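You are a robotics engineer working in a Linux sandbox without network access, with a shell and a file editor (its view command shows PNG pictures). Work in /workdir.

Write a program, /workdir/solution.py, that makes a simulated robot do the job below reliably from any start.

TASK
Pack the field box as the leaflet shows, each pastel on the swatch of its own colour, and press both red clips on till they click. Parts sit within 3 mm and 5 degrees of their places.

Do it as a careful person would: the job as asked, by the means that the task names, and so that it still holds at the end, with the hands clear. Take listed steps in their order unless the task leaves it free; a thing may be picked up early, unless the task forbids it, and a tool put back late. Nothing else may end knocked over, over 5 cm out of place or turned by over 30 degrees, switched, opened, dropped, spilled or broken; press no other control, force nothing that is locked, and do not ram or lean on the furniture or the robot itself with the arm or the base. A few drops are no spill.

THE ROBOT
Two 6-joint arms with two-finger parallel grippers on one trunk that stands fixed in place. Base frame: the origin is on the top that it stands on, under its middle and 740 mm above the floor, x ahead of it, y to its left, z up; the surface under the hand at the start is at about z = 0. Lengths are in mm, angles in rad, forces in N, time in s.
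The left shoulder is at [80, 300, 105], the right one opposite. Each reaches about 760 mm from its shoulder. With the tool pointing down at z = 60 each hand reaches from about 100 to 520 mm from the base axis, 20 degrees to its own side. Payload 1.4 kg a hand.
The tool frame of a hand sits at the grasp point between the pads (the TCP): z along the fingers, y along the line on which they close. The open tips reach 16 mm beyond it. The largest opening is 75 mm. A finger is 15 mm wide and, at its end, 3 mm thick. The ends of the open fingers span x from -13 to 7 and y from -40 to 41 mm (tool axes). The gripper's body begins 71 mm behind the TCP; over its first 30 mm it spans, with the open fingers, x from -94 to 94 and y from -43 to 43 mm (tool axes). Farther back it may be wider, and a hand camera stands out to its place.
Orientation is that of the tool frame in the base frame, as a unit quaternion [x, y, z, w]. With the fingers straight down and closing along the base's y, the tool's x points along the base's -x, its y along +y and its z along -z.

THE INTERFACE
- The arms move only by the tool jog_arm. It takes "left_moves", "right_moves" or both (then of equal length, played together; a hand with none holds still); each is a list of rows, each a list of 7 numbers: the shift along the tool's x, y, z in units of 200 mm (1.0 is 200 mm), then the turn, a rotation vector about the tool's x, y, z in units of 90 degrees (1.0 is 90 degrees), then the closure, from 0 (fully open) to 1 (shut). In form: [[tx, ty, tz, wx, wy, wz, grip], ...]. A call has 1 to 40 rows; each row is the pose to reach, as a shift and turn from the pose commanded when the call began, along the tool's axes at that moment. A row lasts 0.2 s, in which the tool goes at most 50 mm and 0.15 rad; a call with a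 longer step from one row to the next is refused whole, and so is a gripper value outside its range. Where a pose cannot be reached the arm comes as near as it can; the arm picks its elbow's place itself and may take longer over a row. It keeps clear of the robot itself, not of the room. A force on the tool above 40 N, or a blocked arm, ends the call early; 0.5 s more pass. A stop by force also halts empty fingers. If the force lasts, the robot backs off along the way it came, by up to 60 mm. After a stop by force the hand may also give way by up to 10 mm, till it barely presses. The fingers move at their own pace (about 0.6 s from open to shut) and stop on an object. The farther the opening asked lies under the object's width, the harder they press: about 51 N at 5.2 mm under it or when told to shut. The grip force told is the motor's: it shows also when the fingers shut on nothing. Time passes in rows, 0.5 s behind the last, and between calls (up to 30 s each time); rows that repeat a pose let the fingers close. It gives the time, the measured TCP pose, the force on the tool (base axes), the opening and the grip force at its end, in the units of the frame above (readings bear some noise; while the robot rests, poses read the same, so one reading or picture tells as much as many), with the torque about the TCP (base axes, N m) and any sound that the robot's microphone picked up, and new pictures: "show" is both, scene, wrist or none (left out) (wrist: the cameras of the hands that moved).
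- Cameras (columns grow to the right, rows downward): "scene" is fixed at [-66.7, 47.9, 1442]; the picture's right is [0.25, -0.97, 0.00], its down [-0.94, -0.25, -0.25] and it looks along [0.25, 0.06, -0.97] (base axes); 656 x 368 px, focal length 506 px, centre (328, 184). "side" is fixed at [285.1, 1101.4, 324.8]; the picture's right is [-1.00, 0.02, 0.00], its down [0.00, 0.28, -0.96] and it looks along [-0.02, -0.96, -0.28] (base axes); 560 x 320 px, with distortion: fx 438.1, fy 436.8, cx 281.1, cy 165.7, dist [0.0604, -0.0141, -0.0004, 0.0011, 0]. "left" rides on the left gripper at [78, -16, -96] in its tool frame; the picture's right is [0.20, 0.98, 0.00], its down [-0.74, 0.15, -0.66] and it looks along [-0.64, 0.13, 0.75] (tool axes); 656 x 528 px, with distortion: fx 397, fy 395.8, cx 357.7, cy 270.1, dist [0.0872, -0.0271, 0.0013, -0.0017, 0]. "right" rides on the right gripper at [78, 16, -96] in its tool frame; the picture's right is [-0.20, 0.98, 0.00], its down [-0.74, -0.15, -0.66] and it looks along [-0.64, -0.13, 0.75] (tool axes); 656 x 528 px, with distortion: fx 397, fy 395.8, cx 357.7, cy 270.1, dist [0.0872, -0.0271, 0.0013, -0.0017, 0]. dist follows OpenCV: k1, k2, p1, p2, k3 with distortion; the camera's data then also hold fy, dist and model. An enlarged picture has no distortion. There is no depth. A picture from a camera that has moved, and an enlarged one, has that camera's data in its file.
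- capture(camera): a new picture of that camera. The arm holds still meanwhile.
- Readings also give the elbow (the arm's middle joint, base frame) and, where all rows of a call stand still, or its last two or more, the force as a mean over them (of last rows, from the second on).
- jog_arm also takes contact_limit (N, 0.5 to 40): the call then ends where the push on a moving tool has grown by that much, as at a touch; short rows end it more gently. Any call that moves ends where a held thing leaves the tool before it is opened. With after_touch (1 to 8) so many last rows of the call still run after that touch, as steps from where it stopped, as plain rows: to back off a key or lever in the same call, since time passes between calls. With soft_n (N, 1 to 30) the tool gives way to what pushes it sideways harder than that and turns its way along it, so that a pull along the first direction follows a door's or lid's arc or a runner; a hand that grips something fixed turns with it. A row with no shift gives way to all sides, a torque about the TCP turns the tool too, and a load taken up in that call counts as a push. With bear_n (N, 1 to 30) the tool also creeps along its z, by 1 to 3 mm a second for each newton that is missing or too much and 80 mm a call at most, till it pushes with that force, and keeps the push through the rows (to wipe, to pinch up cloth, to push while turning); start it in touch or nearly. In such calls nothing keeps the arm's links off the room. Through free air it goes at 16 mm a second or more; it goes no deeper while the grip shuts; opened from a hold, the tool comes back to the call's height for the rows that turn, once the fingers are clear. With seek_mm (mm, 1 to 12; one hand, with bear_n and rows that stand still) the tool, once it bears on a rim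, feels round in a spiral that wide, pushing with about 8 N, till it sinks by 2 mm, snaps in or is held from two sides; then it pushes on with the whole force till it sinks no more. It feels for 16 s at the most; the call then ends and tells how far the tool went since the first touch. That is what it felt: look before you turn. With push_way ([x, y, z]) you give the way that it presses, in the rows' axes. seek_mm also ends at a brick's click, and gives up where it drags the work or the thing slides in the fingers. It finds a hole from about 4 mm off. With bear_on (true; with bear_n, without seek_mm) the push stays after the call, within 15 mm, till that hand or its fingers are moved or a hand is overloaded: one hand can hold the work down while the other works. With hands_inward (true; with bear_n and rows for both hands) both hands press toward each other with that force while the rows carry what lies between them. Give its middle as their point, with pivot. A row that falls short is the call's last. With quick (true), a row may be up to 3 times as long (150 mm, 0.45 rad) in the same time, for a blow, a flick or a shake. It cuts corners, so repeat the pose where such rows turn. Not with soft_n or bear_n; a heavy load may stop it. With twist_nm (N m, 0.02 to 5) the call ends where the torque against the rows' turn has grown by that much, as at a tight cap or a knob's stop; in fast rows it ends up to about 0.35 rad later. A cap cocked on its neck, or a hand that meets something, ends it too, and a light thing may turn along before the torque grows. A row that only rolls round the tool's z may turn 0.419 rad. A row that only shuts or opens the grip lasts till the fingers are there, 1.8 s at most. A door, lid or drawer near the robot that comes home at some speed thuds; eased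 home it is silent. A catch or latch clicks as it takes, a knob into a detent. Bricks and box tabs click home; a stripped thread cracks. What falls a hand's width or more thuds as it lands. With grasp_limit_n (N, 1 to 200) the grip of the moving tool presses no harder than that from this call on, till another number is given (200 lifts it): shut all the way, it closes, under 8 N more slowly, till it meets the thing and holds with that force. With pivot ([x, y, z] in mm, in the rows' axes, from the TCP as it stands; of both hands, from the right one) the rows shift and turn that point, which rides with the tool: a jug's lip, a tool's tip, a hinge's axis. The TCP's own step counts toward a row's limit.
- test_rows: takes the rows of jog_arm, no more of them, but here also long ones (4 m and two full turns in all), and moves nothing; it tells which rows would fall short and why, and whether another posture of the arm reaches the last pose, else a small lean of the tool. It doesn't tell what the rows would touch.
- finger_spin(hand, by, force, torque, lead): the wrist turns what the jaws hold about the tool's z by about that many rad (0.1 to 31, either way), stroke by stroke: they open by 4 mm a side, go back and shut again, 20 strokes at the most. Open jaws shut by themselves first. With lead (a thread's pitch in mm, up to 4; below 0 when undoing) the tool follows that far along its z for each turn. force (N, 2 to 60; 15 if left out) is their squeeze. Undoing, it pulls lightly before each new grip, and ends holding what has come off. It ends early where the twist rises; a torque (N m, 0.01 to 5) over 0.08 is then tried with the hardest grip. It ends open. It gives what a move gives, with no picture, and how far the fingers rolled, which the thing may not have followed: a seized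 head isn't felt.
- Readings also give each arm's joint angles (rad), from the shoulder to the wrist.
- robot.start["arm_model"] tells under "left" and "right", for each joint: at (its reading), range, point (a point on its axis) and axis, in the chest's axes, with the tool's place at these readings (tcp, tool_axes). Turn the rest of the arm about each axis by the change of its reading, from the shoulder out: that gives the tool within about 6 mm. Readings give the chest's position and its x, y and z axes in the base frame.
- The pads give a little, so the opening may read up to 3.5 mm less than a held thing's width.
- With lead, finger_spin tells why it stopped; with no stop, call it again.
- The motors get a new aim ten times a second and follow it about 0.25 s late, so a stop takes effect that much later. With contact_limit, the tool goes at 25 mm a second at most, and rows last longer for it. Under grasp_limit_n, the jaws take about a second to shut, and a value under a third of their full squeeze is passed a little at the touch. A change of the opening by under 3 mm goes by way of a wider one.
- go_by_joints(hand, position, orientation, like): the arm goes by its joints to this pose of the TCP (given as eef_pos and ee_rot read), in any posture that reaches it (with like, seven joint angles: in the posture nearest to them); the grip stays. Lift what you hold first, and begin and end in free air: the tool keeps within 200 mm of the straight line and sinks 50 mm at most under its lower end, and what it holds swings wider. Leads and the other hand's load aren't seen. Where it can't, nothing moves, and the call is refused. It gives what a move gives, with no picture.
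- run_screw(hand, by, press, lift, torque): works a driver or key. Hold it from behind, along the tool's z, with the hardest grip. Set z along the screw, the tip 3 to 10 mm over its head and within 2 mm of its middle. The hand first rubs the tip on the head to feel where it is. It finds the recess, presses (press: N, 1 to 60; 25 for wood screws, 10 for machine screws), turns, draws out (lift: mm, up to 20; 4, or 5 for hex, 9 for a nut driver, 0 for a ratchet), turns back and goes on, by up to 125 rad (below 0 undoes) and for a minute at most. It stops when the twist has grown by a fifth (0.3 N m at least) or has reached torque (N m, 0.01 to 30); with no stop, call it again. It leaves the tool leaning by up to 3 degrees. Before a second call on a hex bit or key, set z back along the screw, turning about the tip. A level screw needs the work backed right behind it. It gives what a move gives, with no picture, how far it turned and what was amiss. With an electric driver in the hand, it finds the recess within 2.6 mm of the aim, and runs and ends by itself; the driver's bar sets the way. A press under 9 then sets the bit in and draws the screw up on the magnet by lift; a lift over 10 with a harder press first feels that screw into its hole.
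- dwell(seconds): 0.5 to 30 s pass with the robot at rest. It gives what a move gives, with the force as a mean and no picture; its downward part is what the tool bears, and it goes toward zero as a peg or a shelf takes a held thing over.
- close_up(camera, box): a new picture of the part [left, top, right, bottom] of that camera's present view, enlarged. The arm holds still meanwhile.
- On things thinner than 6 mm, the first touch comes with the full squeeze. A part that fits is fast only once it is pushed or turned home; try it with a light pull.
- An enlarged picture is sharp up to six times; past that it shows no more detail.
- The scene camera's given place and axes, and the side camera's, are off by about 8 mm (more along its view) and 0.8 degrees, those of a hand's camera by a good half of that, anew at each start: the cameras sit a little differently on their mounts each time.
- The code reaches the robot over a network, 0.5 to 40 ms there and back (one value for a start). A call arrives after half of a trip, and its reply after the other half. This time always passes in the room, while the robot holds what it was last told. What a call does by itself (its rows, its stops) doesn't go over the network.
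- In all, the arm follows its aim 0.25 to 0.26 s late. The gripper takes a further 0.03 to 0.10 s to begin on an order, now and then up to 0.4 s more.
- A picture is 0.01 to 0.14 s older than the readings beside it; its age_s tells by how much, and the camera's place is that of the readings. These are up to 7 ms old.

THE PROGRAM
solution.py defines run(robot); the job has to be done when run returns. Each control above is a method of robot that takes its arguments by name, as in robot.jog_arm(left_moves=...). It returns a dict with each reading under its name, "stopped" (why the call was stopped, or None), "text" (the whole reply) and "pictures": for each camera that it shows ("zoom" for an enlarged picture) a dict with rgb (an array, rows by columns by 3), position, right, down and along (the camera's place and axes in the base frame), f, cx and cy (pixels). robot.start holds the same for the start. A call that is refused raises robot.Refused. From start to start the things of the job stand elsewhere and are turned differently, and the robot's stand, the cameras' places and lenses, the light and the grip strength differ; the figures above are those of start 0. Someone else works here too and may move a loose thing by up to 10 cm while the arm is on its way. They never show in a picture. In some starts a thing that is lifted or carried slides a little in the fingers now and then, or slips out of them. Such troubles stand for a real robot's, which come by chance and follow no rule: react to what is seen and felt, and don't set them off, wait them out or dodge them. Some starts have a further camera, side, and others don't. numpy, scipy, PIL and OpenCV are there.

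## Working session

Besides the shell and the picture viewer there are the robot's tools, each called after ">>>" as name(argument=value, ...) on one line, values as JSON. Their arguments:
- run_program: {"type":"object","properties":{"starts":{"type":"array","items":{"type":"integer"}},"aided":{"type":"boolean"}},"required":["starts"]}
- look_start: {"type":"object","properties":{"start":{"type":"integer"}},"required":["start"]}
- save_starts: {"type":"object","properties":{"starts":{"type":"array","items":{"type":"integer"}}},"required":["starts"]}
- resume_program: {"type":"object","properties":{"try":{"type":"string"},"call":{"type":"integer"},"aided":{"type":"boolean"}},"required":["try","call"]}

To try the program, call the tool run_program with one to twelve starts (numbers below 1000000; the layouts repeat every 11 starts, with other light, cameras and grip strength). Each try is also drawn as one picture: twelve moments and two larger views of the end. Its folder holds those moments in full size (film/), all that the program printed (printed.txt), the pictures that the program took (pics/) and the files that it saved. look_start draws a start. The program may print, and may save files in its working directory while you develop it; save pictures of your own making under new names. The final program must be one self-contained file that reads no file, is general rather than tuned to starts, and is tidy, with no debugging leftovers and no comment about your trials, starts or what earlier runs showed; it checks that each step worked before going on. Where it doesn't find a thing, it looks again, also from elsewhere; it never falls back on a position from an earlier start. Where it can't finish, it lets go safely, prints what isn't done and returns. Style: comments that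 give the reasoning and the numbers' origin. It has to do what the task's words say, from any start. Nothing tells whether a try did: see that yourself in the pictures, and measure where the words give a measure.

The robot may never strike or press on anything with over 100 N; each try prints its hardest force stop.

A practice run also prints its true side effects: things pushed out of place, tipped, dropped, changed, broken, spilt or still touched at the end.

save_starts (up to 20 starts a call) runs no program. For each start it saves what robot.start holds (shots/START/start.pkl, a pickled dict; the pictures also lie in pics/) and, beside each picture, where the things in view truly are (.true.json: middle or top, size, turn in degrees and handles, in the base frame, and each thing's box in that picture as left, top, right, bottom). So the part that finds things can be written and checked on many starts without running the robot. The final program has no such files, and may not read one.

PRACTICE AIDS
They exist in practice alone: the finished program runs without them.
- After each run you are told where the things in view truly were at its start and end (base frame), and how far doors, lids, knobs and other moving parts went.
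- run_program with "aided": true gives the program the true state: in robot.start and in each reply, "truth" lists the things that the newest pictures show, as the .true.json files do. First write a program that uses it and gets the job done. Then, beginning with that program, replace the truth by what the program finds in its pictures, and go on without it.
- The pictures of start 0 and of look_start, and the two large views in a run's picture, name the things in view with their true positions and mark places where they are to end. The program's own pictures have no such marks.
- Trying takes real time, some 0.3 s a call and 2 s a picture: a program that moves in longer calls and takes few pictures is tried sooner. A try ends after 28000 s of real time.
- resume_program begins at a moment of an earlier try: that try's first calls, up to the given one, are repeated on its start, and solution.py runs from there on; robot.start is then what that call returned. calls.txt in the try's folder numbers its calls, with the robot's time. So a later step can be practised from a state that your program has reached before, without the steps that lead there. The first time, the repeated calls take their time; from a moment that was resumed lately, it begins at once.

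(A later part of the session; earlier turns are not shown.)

```bash
cd /workdir && cat src/d_find.py src/e_arm.py
```

```text
# ---------------------------------------------------------------- finding parts anywhere

class Plan(View):
    """Pictures from one place, joined and turned into a view straight down on a region."""
    LEVEL = 20          # about the height of the parts' tops
    PIXEL = 1.25        # mm; a divider's top is then five pixels wide

    def __init__(self, views, low, high):
        eye = views[0].T[:3, 3]
        size = tuple(int(n) for n in (np.array(high) - low) / self.PIXEL)
        focal = (eye[2] - self.LEVEL) / self.PIXEL
        self.T, self.focal = pose(eye) @ turn(x=180), np.array([focal, focal])
        self.centre = np.array([eye[0] - low[0], high[1] - eye[1]]) / self.PIXEL
        image, valid = np.zeros((size[1], size[0], 3), np.uint8), np.zeros(size[::-1], np.uint8)
        rays = self.rays([(0, 0), (1, 0), (0, 1)])
        for v in views:
            K = np.array([[v.focal[0], 0, v.centre[0]], [0, v.focal[1], v.centre[1]], [0, 0, 1]])
            H = K @ v.T[:3, :3].T @ np.c_[rays[1] - rays[0], rays[2] - rays[0], rays[0]]
            inner = cv2.erode(v.valid, np.ones((5, 5)), borderValue=0)
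            seen = cv2.warpPerspective(inner, H, size, flags=cv2.WARP_INVERSE_MAP) > 0
            image[seen] = cv2.warpPerspective(v.raw, H, size, flags=cv2.WARP_INVERSE_MAP | cv2.INTER_CUBIC)[seen]
            valid[seen] = 1
        super().__init__(image, self.focal, self.centre, self.T, valid, views[0].gain)
        self.solids = [np.c_[s[:, :3] @ views[0].T[:3, :3].T @ self.T[:3, :3], s[:, 3]] for s in views[0].solids]
        self.grounds = self.bare_ground()
        if self.grounds[1].any():       # the board serves as the colour reference
            self.image *= np.float32(BOARD / np.median(self.image[self.grounds[1] > 0], 0)).clip(0.6, 1.6)
        self.leaflets, self.known = self.find_leaflets(), np.zeros_like(valid)
        # For 16 directions: how clear an edge runs across it at or next to each pixel, 0 to 15.
        gx, gy = (cv2.Sobel(self.image, cv2.CV_32F, *d, scale=1 / 8) for d in ((1, 0), (0, 1)))
        xx, xy, yy = (cv2.transform(a * b, np.ones((1, 3))) for a, b in ((gx, gx), (gx, gy), (gy, gy)))
        self.across = []
        for angle in np.arange(16) * np.pi / 16:
            c, s = float(np.cos(angle)), float(np.sin(angle))
            power = 3 * (c * c * xx + 2 * c * s * xy + s * s * yy) - 2 * (xx + yy)
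            clear = np.sqrt(power.clip(0))
            clear = (16.5 * clear / (clear + 7)).clip(max=15).astype(np.uint8)
            self.across.append(cv2.dilate(clear, np.ones((3, 3))))

    def bare_ground(self):
        """Masks of the two commonest tints within the arms' easy reach: table and board.
        Tints are used since shadows and patches of sun change them little."""
        smooth = cv2.blur(self.image, (3, 3)) + 3
        tint = (smooth[..., :2] / smooth.sum(2, keepdims=True) * 200).astype(np.uint8)
        rest = (self.valid > 0) & (smooth[..., 1] > 35)
        reach = int(self.project((500, 0, self.LEVEL))[0])
        masks = []
        for _ in range(2):
            counts = cv2.calcHist([tint[:, :reach]], [0, 1], rest[:, :reach].astype(np.uint8), [200, 200], [0, 200] * 2)
            peak = np.array(cv2.minMaxLoc(cv2.GaussianBlur(counts, (0, 0), 1))[3][::-1])
            mask = rest & (np.linalg.norm((tint - peak.astype(np.float32)) / [6, 3.5], axis=2) < 1)
            masks.append((np.linalg.norm(peak - 200 * np.array(BOARD[:2]) / sum(BOARD)), mask))
            rest = rest & ~mask
        return [mask.astype(np.uint8) for _, mask in sorted(masks, key=lambda m: -m[0])]

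    def find_leaflets(self):
        """A leaflet is a big patch of white beyond the board, with holes where its pictures are."""
        white = self.image.min(2) > np.maximum(0.82 * self.image.max(2), 112)
        white = cv2.morphologyEx(white & ~(self.grounds[0] | self.grounds[1]), cv2.MORPH_OPEN, np.ones((3, 3)))
        outlines = cv2.findContours(cv2.dilate(white, np.ones((3, 3))), cv2.RETR_EXTERNAL, cv2.CHAIN_APPROX_SIMPLE)[0]
        mask = np.zeros_like(self.valid)
        for hull in map(cv2.convexHull, outlines):
            if cv2.contourArea(hull) > 5000 and self.on_level(hull.mean((0, 1)), 0)[0] > 300:
                cv2.fillConvexPoly(mask, hull, 1)
        return mask

    def ground_shares(self, points):
        """How many of these points show the bare table, and how many the bare board."""
        pixels = self.project(points)
        return np.array([sample(mask, pixels, cv2.INTER_NEAREST).mean() for mask in self.grounds])

    def even(self, points):
        """Whether no edge runs through these points."""
        pixels = self.project(points)
        return (np.max([sample(m, pixels, cv2.INTER_NEAREST) for m in self.across[::2]], 0) > 7).mean() < 0.04

    def grounded(self, T, blocks):
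        """T moved along the line of sight to the height of the ground round the part."""
        table, board = self.ground_shares(apply(T, ring(blocks))) + 0.01
        sight = T[:3, 3] - self.T[:3, 3]
        return pose(sight * (BOARD_TOP * board / (table + board) - T[2, 3]) / sight[2]) @ T

    def rule_out(self, T, blocks):
        """Nothing else is to be found where this thing lies."""
        self.hide(T, corners(blocks))
        outline = cv2.convexHull(self.project(apply(T, corners(blocks))).reshape(-1, 2).astype(np.int32))
        cv2.fillConvexPoly(self.known, outline, 1)

    def map_clutter(self):
        """Note the big things that are neither ground nor known."""
        other = self.valid & ~(self.grounds[0] | self.grounds[1] | cv2.dilate(self.known, np.ones((5, 5))))
        other = cv2.morphologyEx(other & ~self.leaflets, cv2.MORPH_CLOSE, np.ones((5, 5)))
        other = cv2.morphologyEx(other, cv2.MORPH_OPEN, np.ones((29, 29)))      # stains are smaller
        self.distances = [cv2.distanceTransform((mask == 0).astype(np.uint8), cv2.DIST_L2, 3) * self.PIXEL
                          for mask in (self.leaflets, other)]
        first = np.where(self.leaflets.any(1), self.leaflets.argmax(1), 9999).astype(np.float32)
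        first = cv2.erode(first[:, None], np.ones((161, 1)))[:, 0]
        self.feet = self.on_level(np.c_[first, np.arange(len(first))], 0)[:, 0]

    def clutter_gap(self, points):
        """How far points are from that clutter. Leaflets lean back from their lower edge at
        about 57 degrees; anything else, such as a cloth, is taken to be 45 mm high."""
        pixels = self.project(points).clip(0, np.array(self.valid.shape[::-1]) - 1.01)
        beside_leaflet, beside_any = (sample(d, pixels) for d in self.distances)
        foot = self.feet[pixels[:, 1].astype(int)]
        above_leaflet = 0.545 * points[:, 2] - 0.84 * (points[:, 0] - foot)
        to_leaflet = np.where(beside_leaflet > 0, np.maximum(beside_leaflet, above_leaflet), above_leaflet)
        return np.minimum(to_leaflet - 3, np.maximum(beside_any, points[:, 2] - 45))

    def rectangles(self, top, count):
        """The best places for the top face of this block, as (score, pose) with its part
        standing at z = 4, midway between table and board."""
        level = top[5] + 4
        half = (top[3:5] - top[9] / 3) * self.focal[0] / (self.T[2, 3] - level)
        pad = int(np.hypot(*half)) + 2
        maps = [np.pad(m, pad) for m in self.across]
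        rows, columns = self.valid.shape
        best, which = np.zeros((rows, columns), np.uint16), np.zeros((rows, columns), np.uint8)
        angles = np.linspace(0, np.pi, int(min(half[0], 70) * 1.2), endpoint=False)
        for index, angle in enumerate(angles):
            axes = np.array([[np.cos(angle), np.sin(angle)], [-np.sin(angle), np.cos(angle)]])
            pairs = []
            for k in (0, 1):
                edge = maps[int(round(angle / np.pi * 16) + 8 * k) % 16]
                sides = []
                for sign in (-1, 1):
                    total = np.zeros((rows, columns), np.uint8)
                    for t in np.linspace(-1, 1, 8) * max(half[1 - k] - 3, 0.5):
                        u, v = np.round(pad + sign * half[k] * axes[k] + t * axes[1 - k]).astype(int)
                        total += edge[v:v + rows, u:u + columns]
                    sides.append(total)
                pairs.append(cv2.multiply(*sides, scale=1 / 60))
            score = cv2.multiply(*pairs, dtype=cv2.CV_16U)
            which = cv2.max(which, cv2.compare(score, best, cv2.CMP_GT) & index)
            best = cv2.max(best, score)
        best[cv2.erode(self.leaflets | self.known, np.ones((7, 7))) > 0] = 0
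        found = []
        for _ in range(count):
            _, score, _, (u, v) = cv2.minMaxLoc(best)
            cv2.circle(best, (u, v), int(min(half[1], 12)) + 3, 0, -1)
            place = self.on_level((u, v), level) - [0, 0, top[5]]
            found.append(((score / 240 ** 2) ** 0.25, pose(place) @ turn(z=-np.degrees(angles[which[v, u]]))))
        return found


def colour_at(view, T, x, y, z):
    """The median colour on a patch of a part, or None where it is hidden."""
    points = apply(T, grid(x, y, [z]))
    points = points[view.sees(points)]
    return np.median(view.colours(view.project(points)), 0) if len(points) > 3 else None


def swatch_colours(view, box):
    return [colour_at(view, box, np.linspace(x - 13, x + 13, 9), [y - 3, y, y + 3], SWATCH) for x, y in POCKETS]


def colour_distance(seen, colour):
    """In deviations. Sun and shade change the brightness by some 13 %, the tint by some 5 %."""
    sheen = 15 + 0.3 * np.max(colour, -1, keepdims=True)      # swamps a strong colour's weak channels
    d = np.log(seen + sheen) - np.log(colour + sheen)
    level = d.mean(-1, keepdims=True)
    return np.sqrt((((d - level) / 0.05) ** 2).sum(-1) + (level[..., 0] / 0.13) ** 2)


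def surface(view, T, blocks):
    """Points spread over the box that are in view, and the colours that they should show."""
    points = grid(np.arange(-150, 151, 5.3), np.arange(-90, 91, 4.1), [FOAM_TOP])
    points = points[view.sees(apply(T, points), 3)]
    which, colours = cast(blocks, apply(inv(T), view.T[:3, 3]), points)
    return apply(T, points[which >= 0]), colours[which >= 0]


def camera_gain(view, T):
    """By how much a camera shows the empty box's foam and walls brighter, per colour."""
    points, colours = surface(view, T, BOX)
    plain = (colours == FOAM).all(1) | (colours == WALNUT).all(1)
    return view.gain * np.median(view.colours(view.project(points[plain])) / colours[plain], 0)


def match_box(view, T, blocks, doubt):
    """The pose near T at which the box's colours fit the picture best. Its edges alone would not
    do from afar, since they repeat with the pockets. Random poses are tried, the best kept and
    varied, each time by less; a variation is sized by how far it moves the picture."""
    points, colours = surface(view, T, blocks)
    if len(points) < 50:
        return T
    random = np.random.default_rng(0)
    pick = random.permutation(len(points))[:350]
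    points, colours = apply(inv(T), points[pick]), np.log(colours[pick] + 15).astype(np.float32)
    rates = np.array([view.project(apply(T @ nudge(step / 100), points)) - view.project(apply(T, points))
                      for step in np.diag(doubt)]).reshape(6, -1) * 100

    def misfit(image, steps):
        moves = steps * doubt
        placed = points @ Rotation.from_rotvec(moves[:, 3:]).as_matrix().transpose(0, 2, 1) + moves[:, None, :3]
        d = sample(image, view.project(apply(T, placed))) - colours
        level = d.mean(-1)
        costs = (((d - level[..., None]) / 0.2) ** 2).sum(-1) + ((level - np.median(level, 1)[:, None]) / 0.5) ** 2
        return costs.clip(max=1).mean(1) + 0.001 * (steps ** 2).sum(1)
    best = np.zeros((1, 6))
    for pixels, count in ((1000, 5000), (16, 2000), (11, 1500), (7, 1000), (4, 600), (2, 400)):
        shape = np.linalg.inv(rates @ rates.T / len(points) / (pixels / 2) ** 2 + np.eye(6))
        steps = np.resize(best, (count, 6)) + random.multivariate_normal(np.zeros(6), shape, count)
        image = np.log(cv2.GaussianBlur(view.image, (0, 0), min(pixels / 4, 4)) + 15)
        costs = np.concatenate([misfit(image, some) for some in np.split(steps, count // 50)])
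        best = steps[np.argsort(costs)[:count // 50]]
    return T @ nudge(best[0] * doubt)


def footprint(blocks, margin, step=6.0):
    """Points that cover the ground under these blocks and a margin round them."""
    low, high = blocks[:, :2].min(0) - margin, blocks[:, 3:5].max(0) + margin
    return grid(*(np.linspace(a, b, int((b - a) / step) + 2) for a, b in zip(low, high)), [0])


def ring(blocks):
    points = footprint(blocks, 16)
    return points[(abs(points[:, :2]) > blocks[:, 3:5].max(0) + 7).any(1)]


def sightings(plan, parts):
    """Where the plan shows these parts of one kind: a pose or None for each."""
    model = parts[0]
    x, y, z = model.mark[3:6]
    patch = grid(np.linspace(5 - x, x - 5, 9), np.linspace(-1, 1, 3) * max(y - 5, 1), [z])
    surround = ring(model.blocks)
    colours = np.array([p.mark[6:9] for p in parts])
    found = []
    for shape, T in plan.rectangles(model.mark, 250 if model.kind in ('pastel', 'cover') else 60):
        seen = plan.colours(plan.project(apply(T, patch)))
        colour = np.median(seen, 0)
        # A part is of one colour all over, which tells it from swatches and print, and it has
        # bare ground round it, which tells it from pictures on the leaflets and from the box.
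        mottle = np.percentile(np.linalg.norm(seen - colour, axis=1), 75) / (0.06 * colour.max() + 5)
        bare = plan.ground_shares(apply(T, surround)).sum()
        cost = 8 * (1 - shape) + 1.5 * mottle + 8 * max(0.55 - bare, 0)
        if cost + colour_distance(colour, colours).min() < 9 and plan.sees(apply(T, patch)).mean() > 0.4:
            found.append((cost, colour, T))
    found.sort(key=lambda f: f[0] + colour_distance(f[1], colours).min())
    kept = []
    for cost, colour, T in found[:3 * len(parts) + 6]:
        blocks = pastel_blocks(colour) if model.kind == 'pastel' else model.blocks
        fit = fit_blocks([plan], blocks, plan.grounded(T, blocks), spread(2.5, 2, 1, 2, 3, 3), reach=3)
        kept.append((cost + 8 * (1 - fit.support), colour, fit.T))
    kept.sort(key=lambda f: f[0] + colour_distance(f[1], colours).min())
    apart = []
    for cost, colour, T in kept:
        size = model.blocks[:, 3:5].max(0) * [1.7, 1.5] + [0, 3]
        if all((abs(apply(inv(other), T[:3, 3])[:2]) > size).any() for _, _, other in apart):
            apart.append((cost, colour, T))
    costs = np.array([cost + colour_distance(colour, colours) for cost, colour, _ in apart]).reshape(-1, len(parts))
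    costs = np.vstack([costs, np.full((len(parts),) * 2, 12.0)])        # rows for "not seen"
    rows, columns = linear_sum_assignment(costs)
    poses = [None] * len(parts)
    for row, column in zip(rows, columns):
        poses[column] = apart[row][2] if row < len(apart) else None
    return poses


# ---------------------------------------------------------------- the arms
# Joints are counted alike for both arms: swing about the base's z, three pitch joints, the
# wrist's sideways tilt and its roll. The lengths and ranges are those of the robot's arm_model.

UPPER, FORE, WRIST, HAND = 264, (245, 0, 60), 74, (-44, 0, -166.3)
LOWEST = np.array([-2.55, -1.5, 0.07, -1.5, -1.5, -2.03])
HIGHEST = np.array([2.55, 2.02, 3.02, 1.515, 1.5, 2.03])


def forward(base, q):
    """The tool's pose at these joint angles."""
    T = pose(base, rot([0, 0, q[0]])) @ pose((20, 0, 0), rot([0, q[1], 0]))
    T = T @ pose((0, 0, UPPER), rot([0, q[2] - np.pi / 2, 0])) @ pose(FORE, rot([0, q[3] - np.pi / 2, 0]))
    return T @ pose((0, 0, -WRIST), rot([q[4], 0, 0]) @ rot([0, 0, q[5]])) @ pose(HAND) @ DOWN


def inverse(base, T):
    """The joint angles for a tool pose, elbow up and whatever their ranges; None if too far."""
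    wrist = T @ DOWN @ pose(-np.array(HAND))
    x, y, z = wrist[:3, 3] - base
    swing = np.arctan2(y, x)
    M = rot([0, 0, -swing]) @ wrist[:3, :3]
    pitch = np.arctan2(M[0, 2], M[2, 2])
    out, up = np.hypot(x, y) - 20 + WRIST * np.sin(pitch), z + WRIST * np.cos(pitch)
    fore, span = np.linalg.norm(FORE), np.hypot(out, up)
    bend = (UPPER ** 2 + fore ** 2 - span ** 2) / (2 * UPPER * fore)
    if abs(bend) > 0.97:
        return None
    shoulder = np.arctan2(out, up) - np.arccos((UPPER ** 2 + span ** 2 - fore ** 2) / (2 * UPPER * span))
    elbow = np.pi - np.arccos(bend) + np.arctan2(FORE[2], FORE[0])
    return np.array([swing, shoulder, elbow, pitch - shoulder - elbow + np.pi,
                     np.arcsin(np.clip(-M[1, 2], -1, 1)), np.arctan2(M[1, 0], M[1, 1])])


def between(A, B, step):
    """Poses on the straight way from A to B, B included, at most `step` mm or 0.1 rad apart."""
    d = gap(A, B)
    count = int(max(np.linalg.norm(d[:3]) / step, np.linalg.norm(d[3:]) / 0.1)) + 1
    return [A @ nudge(d * k / count) for k in range(1, count + 1)]


def finger_edges(view, T, opening):
    """The outline of both fingers, for the tool at T."""
    eye = apply(inv(T), view.T[:3, 3])
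    points, along, outward = [], [], []
    for side in (-1, 1):
        outline, middle = finger(FINGER, side, opening), finger((-3, 3, -8), side, opening)
        for a, b in [*zip(outline[:2], outline[1:3]), *zip(outline[4:], outline[5:])]:
            count = int(np.linalg.norm(b - a) / 1.5)
            for p in np.linspace(a, b, count + 2)[1:-1]:
                normal = unit(np.cross(b - a, eye - p))
                points.append(p)
                along.append(unit(b - a))
                outward.append(normal * np.sign(normal @ (p - middle)))
    inner = np.tile(np.array(FINGER_GREY, float), (len(points), 1))
    return Edges(view, T, np.array(points), np.array(along), np.array(outward), inner, inner * np.nan)


class Arm:
    """One arm with its hand and camera. Poses given and returned are true ones, as far as the
    calibration knows: the true joint angles are the readings plus `offsets`."""

    # Friction stops each joint about this much short of its aim. Aims that swing to both sides
    # by a little more leave it on the mark instead. The signs keep the swing mostly level.
    FRICTION = np.array([0.004, 0.008, -0.008, 0.005, 0.004, 0.005])

    def __init__(self, robot, name):
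        self.robot, self.name = robot, name
        self.side = 1 if name == 'left' else -1
        self.base = np.array([60, 300 * self.side, 105.0])
        self.offsets, self.gain = np.zeros(6), np.ones(3)
        self.take(robot.start)
        self.aim = self.read.copy()     # the joint angles last commanded
        self.closure = 0.0
        self.cruise = 100               # how high the hand and its load keep while getting about
        self.part, self.held, self.width = None, None, 0    # what it holds, its pose in the tool
        self.mount = inv(forward(self.base, self.read)) @ camera_pose(robot.start['pictures'][name])

    def take(self, reply):
        q = reply[self.name + '_joint angles']
        self.read = np.array([-self.side * q[0], q[1], q[3], q[4],
                              self.side * (q[5] - np.pi / 2), self.side * q[6]])
        self.opening = reply[self.name + '_grip_width']
        self.reply = reply

    def tool(self, read=None):
        return forward(self.base, (self.read if read is None else read) + self.offsets)

    def view(self):
        """The picture that came with the last reply."""
        view = View.of(self.reply['pictures'][self.name], self.tool() @ self.mount, self.gain)
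        view.hide(self.tool(), hand_solids(self.opening))
        return view

    def joints(self, T, slack=0.0):
        """The readings that put the tool at T, or None where it cannot go."""
        q = inverse(self.base, T)
        if q is None:
            return None
        q -= self.offsets
        slack = slack * np.array([1, 1, 1, 0.3, 1, 1])
        return q if (q > LOWEST + slack).all() and (q < HIGHEST - slack).all() else None

    def near(self, T):
        """The readings for T, with the fingers leaning outward as far as need be: the last pitch
        joint ends its range when a hand that points down is high or far out."""
        axis = unit(np.cross(T[:3, 3] - self.base, [0, 0, 1]))
        for angle in np.radians(np.arange(0, 60, 0.5)):
            q = inverse(self.base, pose(T[:3, 3], rot(axis * angle) @ T[:3, :3]))
            if q is not None and q[3] - self.offsets[3] < HIGHEST[3]:
                return (q - self.offsets).clip(LOWEST, HIGHEST)
        raise Setback(f'the {self.name} arm does not reach that far')

    def lifted(self, q):
        """These readings, raised till the hand and its load are at cruising height."""
        points = hand_points(40)
        if self.part:
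            points = np.vstack([points, *apply(self.held, corners(self.part.blocks))])
        T = self.tool(q)
        for _ in range(4):
            low = self.cruise - apply(self.tool(q), points)[:, 2].min()
            if low > 2:
                T = pose((0, 0, low)) @ T
                q = self.near(T)
        return q

    def short_steps(self, a, b):
        step = gap(forward(self.base, a), forward(self.base, b))
        if np.linalg.norm(step[:3]) < 47 and np.linalg.norm(step[3:]) < 0.14:
            return [b]
        return self.short_steps(a, (a + b) / 2) + self.short_steps((a + b) / 2, b)

    def rows(self, aims):
        start = forward(self.base, self.aim)
        steps = [gap(start, forward(self.base, q)) / ([200] * 3 + [np.pi / 2] * 3) for q in aims]
        return {self.name + '_moves': [[*map(float, step), float(self.closure)] for step in steps]}

    def drive(self, path, look=False, **options):
        """Go through these readings. Returns why the robot stopped early, or None."""
        aims = [self.aim]
        for q in path:
            aims += self.short_steps(aims[-1], q)
        for k in range(1, len(aims), 22):       # a call's turn stays under half a turn
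            last = k + 22 >= len(aims)
            self.take(self.robot.jog_arm(**self.rows(aims[k:k + 22]), **options,
                                         show='wrist' if look and last else 'none'))
            if self.reply['stopped']:
                self.aim = self.read.copy()
                return self.reply['stopped']
            self.aim = aims[k:k + 22][-1]
        return None

    def go(self, path, settle=False, look=False):
        """Drive through free air; with `settle`, end within about 0.3 mm of the last readings."""
        goal = path[-1]
        if settle:
            path = path + [goal + self.FRICTION * k for k in (1.5, -1.4, 1.2, -1, 0.7, -0.4, 0)]
        stopped = self.drive(path + [goal], look)
        if stopped:
            raise Setback(f'the {self.name} arm was stopped: {stopped}')
        if np.linalg.norm(gap(self.tool(), self.tool(goal))[:3]) > 15:
            self.aim = self.read.copy()
            raise Setback(f'the {self.name} arm fell short of its aim')
        if settle:      # what is left now is sag, so count the coming rows from where the arm is
            self.aim = self.aim + 0.8 * (self.read - goal)

    def line(self, T, step=25, start=None):
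        return [self.near(P) for P in between(self.tool(self.aim if start is None else start), T, step)]

    def way_out(self, q):
        """From these readings up to cruising height, then back to where a swing meets neither
        the leaflets (beyond 400 mm) nor the trunk (more than 50 degrees inward)."""
        T, top = self.tool(q), self.tool(self.lifted(q))
        path = [q] + self.line(pose(top[:3, 3], T[:3, :3]), start=q)
        back = (self.base - T[:3, 3]) * [1, 1, 0]
        back *= max(1 - 400 / np.linalg.norm(back), 0)
        path += self.line(pose(back) @ top, 40, start=path[-1]) if back.any() else []
        if path[-1][0] * self.side < -0.87:
            path.append(np.r_[-0.87 * self.side, path[-1][1:]])
        return path

    def way_to(self, goal):
        """A path of readings that stays at cruising height between its ends."""
        shift = self.tool(goal)[:3, 3] - self.tool(self.aim)[:3, 3]
        if np.linalg.norm(shift[:2]) < 25 and abs(goal - self.aim)[[0, 4, 5]].max() < 0.3:
            return self.line(self.tool(goal))
        out, down = self.way_out(self.aim), self.way_out(goal)[::-1]
        count = int((abs(down[0] - out[-1]) / [0.09, 0.09, 0.09, 0.09, 0.12, 0.12]).max()) + 1
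        return out[1:] + [self.lifted(q) for q in np.linspace(out[-1], down[0], count + 1)[1:-1]] + down

    def travel(self, goal, **options):
        self.go(self.way_to(goal), **options)

    def rest(self, swing=0.95):
        """Swing outward by this angle, clear of the other arm and the scene camera's view."""
        goal = self.lifted(np.array([swing * self.side, 0.25, 1.35, 1.45, 0, 0]))
        if abs(goal - self.aim)[:3].max() > 0.2:
            self.travel(goal)

    def sync(self):
        """Rows count from the pose last commanded, which is not told; so command one outright."""
        T = forward(self.base, self.aim)
        self.take(self.robot.go_by_joints(hand=self.name, position=T[:3, 3].tolist(),
                                          orientation=Rotation.from_matrix(T[:3, :3]).as_quat().tolist()))

    def back_off(self):
        """After a setback, go straight up and start counting anew."""
        self.drive(self.line(pose(self.tool(self.lifted(self.aim))[:3, 3], self.tool(self.aim)[:3, :3])))
        self.aim = self.read.copy()
        self.sync()

    def open_to(self, width):
        self.closure = max(1 - width / 75, 0)

    def grip(self, force=None):
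        """Work the fingers alone: shut them with this force, or else bring them to `closure`."""
        options = {}
        if force:
            self.closure, options = 1.0, {'grasp_limit_n': force}
        self.drive([self.aim] * 2, **options)

    def fit_mount(self, pictures):
        """Find where the camera sits on the hand, from the fingers' outline in pictures taken
        with the hand open. The mount is off mostly along the view, so start at three depths."""
        views = [View.of(p, np.eye(4)) for p in pictures]
        guess, doubt = inv(self.mount), spread(5, 4, 5, 0.5, 0.5, 0.5)

        def edges(view, T):
            return finger_edges(view, T, 75)
        fits = [Fit([v], edges, pose((0, 0, depth)) @ guess, doubt, reach=6)
                for v in views[:2] for depth in (-10, 0, 10)]
        fit = Fit(views, edges, guess, doubt, start=max(fits, key=lambda f: f.support).T, reach=1.5)
        if fit.support > 0.5:
            self.mount = inv(fit.T)
        return fit.support > 0.5
```

```bash
cd /workdir && cat src/f_plan.py src/g_job.py
```

```text
# ---------------------------------------------------------------- choosing grasps

TIP = np.array([-1, 0, 8])      # the middle of the fingertips' rounding, whose radius is 8
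ROBOT = np.array([block(48, 48, (0, 45), FOAM), block(28, 28, (0, 700), FOAM),       # trunk
                  block((10, 112), (255, 345), (0, 150), FOAM), block((10, 112), (-345, -255), (0, 150), FOAM)])


class Grasp:
    """A way to take a part. `held` is the part's pose in the tool frame once the pads have
    squared it up; `reach` is the tool's pose in the part's frame just before they close."""

    def __init__(self, part, side, along, pitch, lean, twist, play):
        self.side, self.pitch, self.play = side, pitch, play
        self.width = 2 * part.hold[3 if side % 180 else 4]
        middle = pose((0, 0, part.tip + 8)) @ turn(z=side) @ DOWN @ pose((along, 0, 0))
        hand = turn(y=pitch) @ pose(-TIP)
        self.held, self.reach = inv(middle @ hand), middle @ turn(x=lean, z=twist) @ hand
        self.opening = min(self.width + 2 * play + 0.3 * (abs(lean) + abs(twist)), 75)
        self.cost = ((pitch / 12) ** 2 + (abs(lean) + abs(twist)) / 3 + 5 * (side % 180 > 0)
                     + abs(along - part.along[0]) / 5 + 1.5 * (play < 7))


def grasps(part):
    """All ways to take a part, the plainest first. Only a pastel is light and short enough to
    be taken by its ends, at a slant or askew."""
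    if part.kind != 'pastel':
        options = grid([0, 180], part.along, [0, -10, 10, -20], [0], [0], [7, 4])
    else:
        pitches = [0, -10, 10, -20, 20, -30, 30, -38]
        options = np.vstack([grid([0, 180], part.along, pitches, [0], [0], [7, 4]),
                             grid([90, 270], [0], pitches, [0], [0], [7, 4]),
                             grid([0, 180], [0, 12], pitches, [-18, -9, 0, 9, 18], [-20, -10, 0, 10, 20], [7])])
    return sorted((Grasp(part, *o) for o in np.unique(options, axis=0)), key=lambda g: g.cost)


def block_gap(points, T, blocks):
    """Distance from the points to the nearest of these blocks; negative inside."""
    p = apply(inv(T), points)[:, None]
    d = np.maximum(blocks[:, :3] - p, p - blocks[:, 3:6])
    return (np.linalg.norm(d.clip(0), axis=2) + d.max(2).clip(max=0)).min()


def crowding(room):
    """The cost of having only so many mm of room; the map is good to about 2."""
    return 0.1 * max(8 - room, 0) ** 2 + 4 * max(2 - room, 0)


class Scene:
    """What is known of where things are, and what follows for the arms."""

    def __init__(self):
        self.parts = kit()
        self.grasps = {kind: grasps(p) for kind, p in {p.kind: p for p in self.parts}.items()}
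        self.box, self.plan = None, None
        self.shunned = {}       # extra cost for kinds of grasp that did not work

    def contents(self):
        """The packed parts' blocks, in the box's frame."""
        return np.vstack([np.empty((0, 10))] + [moved(p.blocks, p.seat) for p in self.parts if p.packed])

    def box_in_colour(self):
        return np.vstack([BOX, self.contents()] + [moved(np.array([block(17, 6, (0, 0.1), swatch_colour(p))]), p.seat)
                                                   for p in self.parts if p.kind == 'pastel'])

    def things(self, but=None):
        return [(self.box, np.vstack([BOX_HULL, self.contents()]))] + [
            (p.T, p.blocks) for p in self.parts if p.T is not None and p is not but]

    def room(self, points, but=None):
        """How far these points keep from everything except the ground and one part."""
        middle = points.mean(0)
        span = np.linalg.norm(points - middle, axis=1).max()
        near = [(T, blocks) for T, blocks in self.things(but)
                if np.linalg.norm(T[:3, 3] - middle) < span + abs(blocks[:, :6]).max() * 1.3 + 40]
        return min([self.plan.clutter_gap(points).min(), block_gap(points, np.eye(4), ROBOT) - 10]
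                   + [block_gap(points, T, blocks) for T, blocks in near])

    def hand_cost(self, arm, T, opening, part, rise=12):
        """The cost of bringing the hand to T from above; infinite where the arm cannot."""
        above = arm.joints(pose((0, 0, rise)) @ T, 0.03)
        if above is None or arm.joints(T, 0.06) is None:
            return np.inf
        strain = max(3 - 25 * np.minimum(above - LOWEST, HIGHEST - above).min(), 0)
        points = apply(T, hand_points(opening))
        sunk = max(min(part.T[2, 3] if part.T is not None else 9, BOARD_TOP) + 2 - points[:, 2].min(), 0)
        return crowding(self.room(points, part)) + 3 * sunk + strain

    def seating(self, arm, part, held, width):
        """The cost of packing a part that is held so, and which way round to do it."""
        slant = np.degrees(np.arccos(-held[2, 2]))
        if slant > (24 if part.kind == 'pastel' else 14):
            return np.inf, None
        seats = part.seat, part.seat @ turn(z=180)
        costs = [self.hand_cost(arm, self.box @ s @ inv(held), width + 6, part, part.entry + 8) for s in seats]
        return min(costs), seats[np.argmin(costs)]

    def best_grasp(self, part, arms, T, direct, limit):
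        """The cheapest (cost, arm, grasp) for a part lying at T. Direct: it must also serve
        to pack the part; else it only has to lift it."""
        best = limit, None, None
        for grasp in self.grasps[part.kind]:
            for arm in arms:
                cost = grasp.cost + self.shunned.get((part, arm, grasp.side), 0)
                if cost < best[0]:
                    cost += self.hand_cost(arm, T @ grasp.reach, grasp.opening, part)
                if cost < best[0] and direct:
                    cost += self.seating(arm, part, grasp.held, grasp.width)[0] / 3
                if cost < best[0]:
                    best = cost, arm, grasp
        return best

    def choose(self, part, arms):
        """Pack in one go where that is not much more awkward than setting down in between."""
        lifting = self.best_grasp(part, arms, part.T, False, 80)
        direct = self.best_grasp(part, arms, part.T, True, lifting[0] + 7)
        _, arm, grasp = direct if direct[1] else lifting
        if arm is None:
            raise Setback(f'no arm gets at the {part.name}')
        return arm, grasp

    def free_spot(self, arm, part, held, width, arms):
        """A pose on bare, even ground where this arm can set the part down and either arm can
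        take it up for packing."""
        area = footprint(part.blocks, 12)
        here = arm.tool()[:2, 3]
        spots = grid(np.arange(140, 461, 20), np.arange(-160, 561, 20))
        spots = spots[np.argsort(np.linalg.norm(spots - self.box[:2, 3], axis=1) + 0.3 * np.linalg.norm(spots - here, axis=1))]
        best = np.inf, None
        for rank, (x, y, yaw) in enumerate((*spot, yaw) for spot in spots for yaw in range(0, 180, 30)):
            if rank / 150 > best[0]:
                break
            T = pose((x, y, 0)) @ turn(z=yaw)
            table, board = self.plan.ground_shares(apply(T, area))
            if max(table, board) < 0.97 or not self.plan.even(apply(T, area)):
                continue
            T[2, 3] = BOARD_TOP * (board > table)
            cost = rank / 150 + crowding(self.room(apply(T, area) + [0, 0, 15], part))
            if cost < best[0]:
                ways = T, T @ turn(z=180)
                costs = [self.hand_cost(arm, W @ inv(held), width + 12, part) for W in ways]
                cost, T = cost + min(costs), ways[np.argmin(costs)]
            if cost < best[0]:
                more, taker, _ = self.best_grasp(part, arms, T, True, min(best[0] - cost, 8))
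                if taker:
                    best = cost + more, T
        if best[1] is None:
            raise Setback(f'no free spot for the {part.name}')
        return best[1]


# ---------------------------------------------------------------- taking stock

class Survey(Scene):
    """Keeps the scene up to date with the scene camera, and the arms true to it."""

    def __init__(self, robot):
        super().__init__()
        self.robot, self.arms = robot, [Arm(robot, 'left'), Arm(robot, 'right')]
        self.fix = np.eye(4)        # corrects the scene camera's given pose

    def photograph(self, low, high, enlarged=True):
        """A plan of a region, from close-ups that have about the plan's own resolution."""
        picture = self.robot.capture(camera='scene')['pictures']['scene']
        whole = View.of(picture, self.fix @ camera_pose(picture))
        points = grid(*np.linspace(low, high, 30).T, [Plan.LEVEL])
        reach = np.min([np.linalg.norm(points - arm.base, axis=1) for arm in self.arms], 0)
        pixels = whole.project(points[whole.sees(points) & (reach < 620)])
        full = np.array(whole.valid.shape[::-1])
        size = full * min(Plan.PIXEL * whole.focal[0] / whole.T[2, 3], 1)
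        first, span = pixels.min(0), np.ptp(pixels, axis=0)
        count, views = np.ceil(span / (size - 6)), [whole]
        for index in grid(*map(np.arange, count)) if enlarged else []:
            corner = (first + span * (index + 0.5) / count - size / 2).clip(0, full - size)
            if ((pixels > corner) & (pixels < corner + size)).all(1).sum() > 3:
                reply = self.robot.close_up(camera='scene', box=[int(v) for v in (*corner, *(corner + size))])
                views.append(View.of(reply['pictures']['zoom'], whole.T))
        return Plan(views, low, high)

    def find_box(self, plan):
        guesses = [T for _, T in plan.rectangles(np.array(block(144, 84, (0, RIM), WALNUT)), 5)]
        if self.box is not None:    # its ends look alike, and nobody turns it by a quarter turn
            guesses = [T @ turn(z=180 * (T[:3, 0] @ self.box[:3, 0] < 0)) for T in guesses] + [self.box]
        blocks = np.vstack([BOX, self.contents()])
        fit = max((fit_blocks([plan], blocks, T, spread(3, 3, 5, 3, 3, 1), reach=5) for T in guesses),
                  key=lambda f: f.support)
        if fit.support < 0.5:
            raise Setback('the box is not in sight')
        self.box = fit.T

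    def read_swatches(self):
        """Turn the box's frame the leaflet's way round, and seat each pastel on its swatch.
        Where the colours leave a doubt of under two deviations, the leaflet decides."""
        pastels = [p for p in self.parts if p.kind == 'pastel']
        seen = np.array(swatch_colours(self.plan, self.box))
        costs = colour_distance(seen[:, None], np.array([swatch_colour(p) for p in pastels]))
        if np.trace(costs[::-1]) < np.trace(costs):
            self.box, costs = self.box @ turn(z=180), costs[::-1]
        order = linear_sum_assignment(costs - 2 * np.eye(len(pastels)))[1]
        first = self.parts.index(pastels[0])
        for k, (x, y) in enumerate(POCKETS):
            self.parts[first + k] = pastels[order[k]]
            pastels[order[k]].seat = pose((x, y, SWATCH))

    def survey(self, kinds=('cover', 'clip', 'divider', 'pastel'), swings=(2.3, 0.95)):
        """Swing the arms out of view and find the box and the loose parts, big ones first so
        that their handles are not taken for pastels."""
        for arm, swing in zip(self.arms, swings):
            arm.rest(swing)
        if self.box is None:
            self.find_box(self.photograph((-20, -800), (740, 800), enlarged=False))
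        middle = self.box[1, 3] * 0.5 + 100
        self.plan = self.photograph((-20, middle - 640), (740, middle + 640))
        self.find_box(self.plan)
        if kinds:
            self.plan.rule_out(self.box, BOX_HULL)
        for kind in kinds:
            parts = [p for p in self.parts if p.kind == kind and not p.packed]
            for part, T in zip(parts, sightings(self.plan, parts) if parts else []):
                part.T = T
                if T is not None:
                    self.plan.rule_out(T, part.blocks)
        self.plan.map_clutter()

    def viewpoints(self, arm, count):
        """Readings from which this hand sees much of the box, as unlike each other as can be.
        The arm is not calibrated yet and may be 30 mm off, so they keep 45 mm clear."""
        points = apply(self.box, grid(np.linspace(-140, 140, 9), np.linspace(-80, 80, 5), [FOAM_TOP]))
        options = []
        for x, y, z, yaw, lean, tilt in grid(np.arange(-160, 161, 80), np.arange(-240, 241, 80), [115, 150],
                                             [-60, -30, 0, 30, 60], [0, -20], [-12, 0, 12]):
            place = np.r_[self.box[:2, 3] + [x, y], z]
            out = place - arm.base
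            T = pose(place) @ turn(z=np.degrees(np.arctan2(out[1], out[0]))) @ turn(x=tilt, y=lean) @ turn(z=yaw) @ DOWN
            q = arm.joints(T, 0.1)
            if q is not None and np.hypot(*out[:2]) > 150:
                p = apply(inv(T @ arm.mount), points)       # the fingers fill the picture's lower half
                seen = (abs(p[:, 0]) < 0.7 * p[:, 2]) & (abs(p[:, 1] / p[:, 2] + 0.3) < 0.35) & (p[:, 2] > 0)
                options.append((seen.mean(), q))
        most = max((share for share, _ in options), default=0)
        options = [q for share, q in sorted(options, key=lambda o: -o[0]) if share > 0.6 * most
                   and self.room(apply(arm.tool(q), hand_points(75))[::5]) > 45]
        chosen = options[:1]
        while len(chosen) < min(count, len(options)):
            chosen.append(max(options, key=lambda q: np.linalg.norm((q - chosen) * [2, 3, 3, 2, 2, 0.7], axis=1).min()))
        return chosen[:1] + sorted(chosen[1:], key=lambda q: q[5])

    def solve_offsets(self, sights, guess):
        """The joints' offsets and the box's pose that explain all (arm, readings, box in the
        camera's frame). Play and sag leave some 2 mm and 0.4 degrees unexplained."""
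        def misfit(x):
            box = guess @ nudge(x[12:])
            for arm, offsets in zip(self.arms, x[:12].reshape(2, 6)):
                arm.offsets = offsets
            return np.concatenate([x[:12] / 0.04, x[12:] / spread(20, 20, 6, 1, 1, 1.5)] + [
                gap(box, arm.tool(q) @ arm.mount @ seen) / spread(2, 2, 2, 0.4, 0.4, 0.4) for arm, q, seen in sights])
        x = least_squares(misfit, np.zeros(18), x_scale=np.r_[[0.01] * 12, 3, 3, 3, [0.01] * 3], loss='soft_l1', f_scale=2).x
        misfit(x)
        self.box = guess @ nudge(x[12:])

    def calibrate(self):
        """Let both hands look at the box from several postures. That gives each joint's offset,
        each camera's mount and exposure, and the error in the scene camera's pose."""
        self.survey(kinds=())
        self.read_swatches()
        before, sights = self.box, []
        for arm, count in zip(self.arms, (5, 4)):
            pictures, gains = [self.robot.start['pictures'][arm.name]], []
            arm.open_to(75)
            for q in self.viewpoints(arm, count):
                arm.travel(q, look=True)
                pictures.append(arm.reply['pictures'][arm.name])
                view = arm.view()
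                T = match_box(view, self.box, self.box_in_colour(), spread(25, 25, 15, 3, 3, 3) / (2 if gains else 1))
                view = View.of(pictures[-1], view.T, camera_gain(view, T))
                view.hide(arm.tool(), hand_solids(75))
                fit = fit_blocks([view], BOX, T, spread(2, 2, 5, 2, 2, 1), reach=5)
                if fit.support > 0.6:
                    gains.append(camera_gain(view, fit.T))
                    sights.append((arm, arm.read, inv(view.T) @ fit.T))
                    self.solve_offsets(sights, before)
            if len(gains) < 2 or not arm.fit_mount(pictures):
                raise Setback(f'the {arm.name} hand does not see the box or its own fingers')
            arm.gain = np.median(gains, 0)
            arm.rest()
        self.solve_offsets(sights, before)
        true, self.box = self.box, before
        self.find_box(self.photograph(before[:2, 3] - 280, before[:2, 3] + 280))
        if np.linalg.norm(self.box[:2, 3] - before[:2, 3]) > 5:
            raise Setback('the box was moved meanwhile')
        middle = (0, 0, FOAM_TOP)
        change = pose(apply(true, middle)) @ turn(z=heading(true) - heading(before)) @ pose(-apply(before, middle))
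        self.fix, self.box = change @ self.fix, true
```

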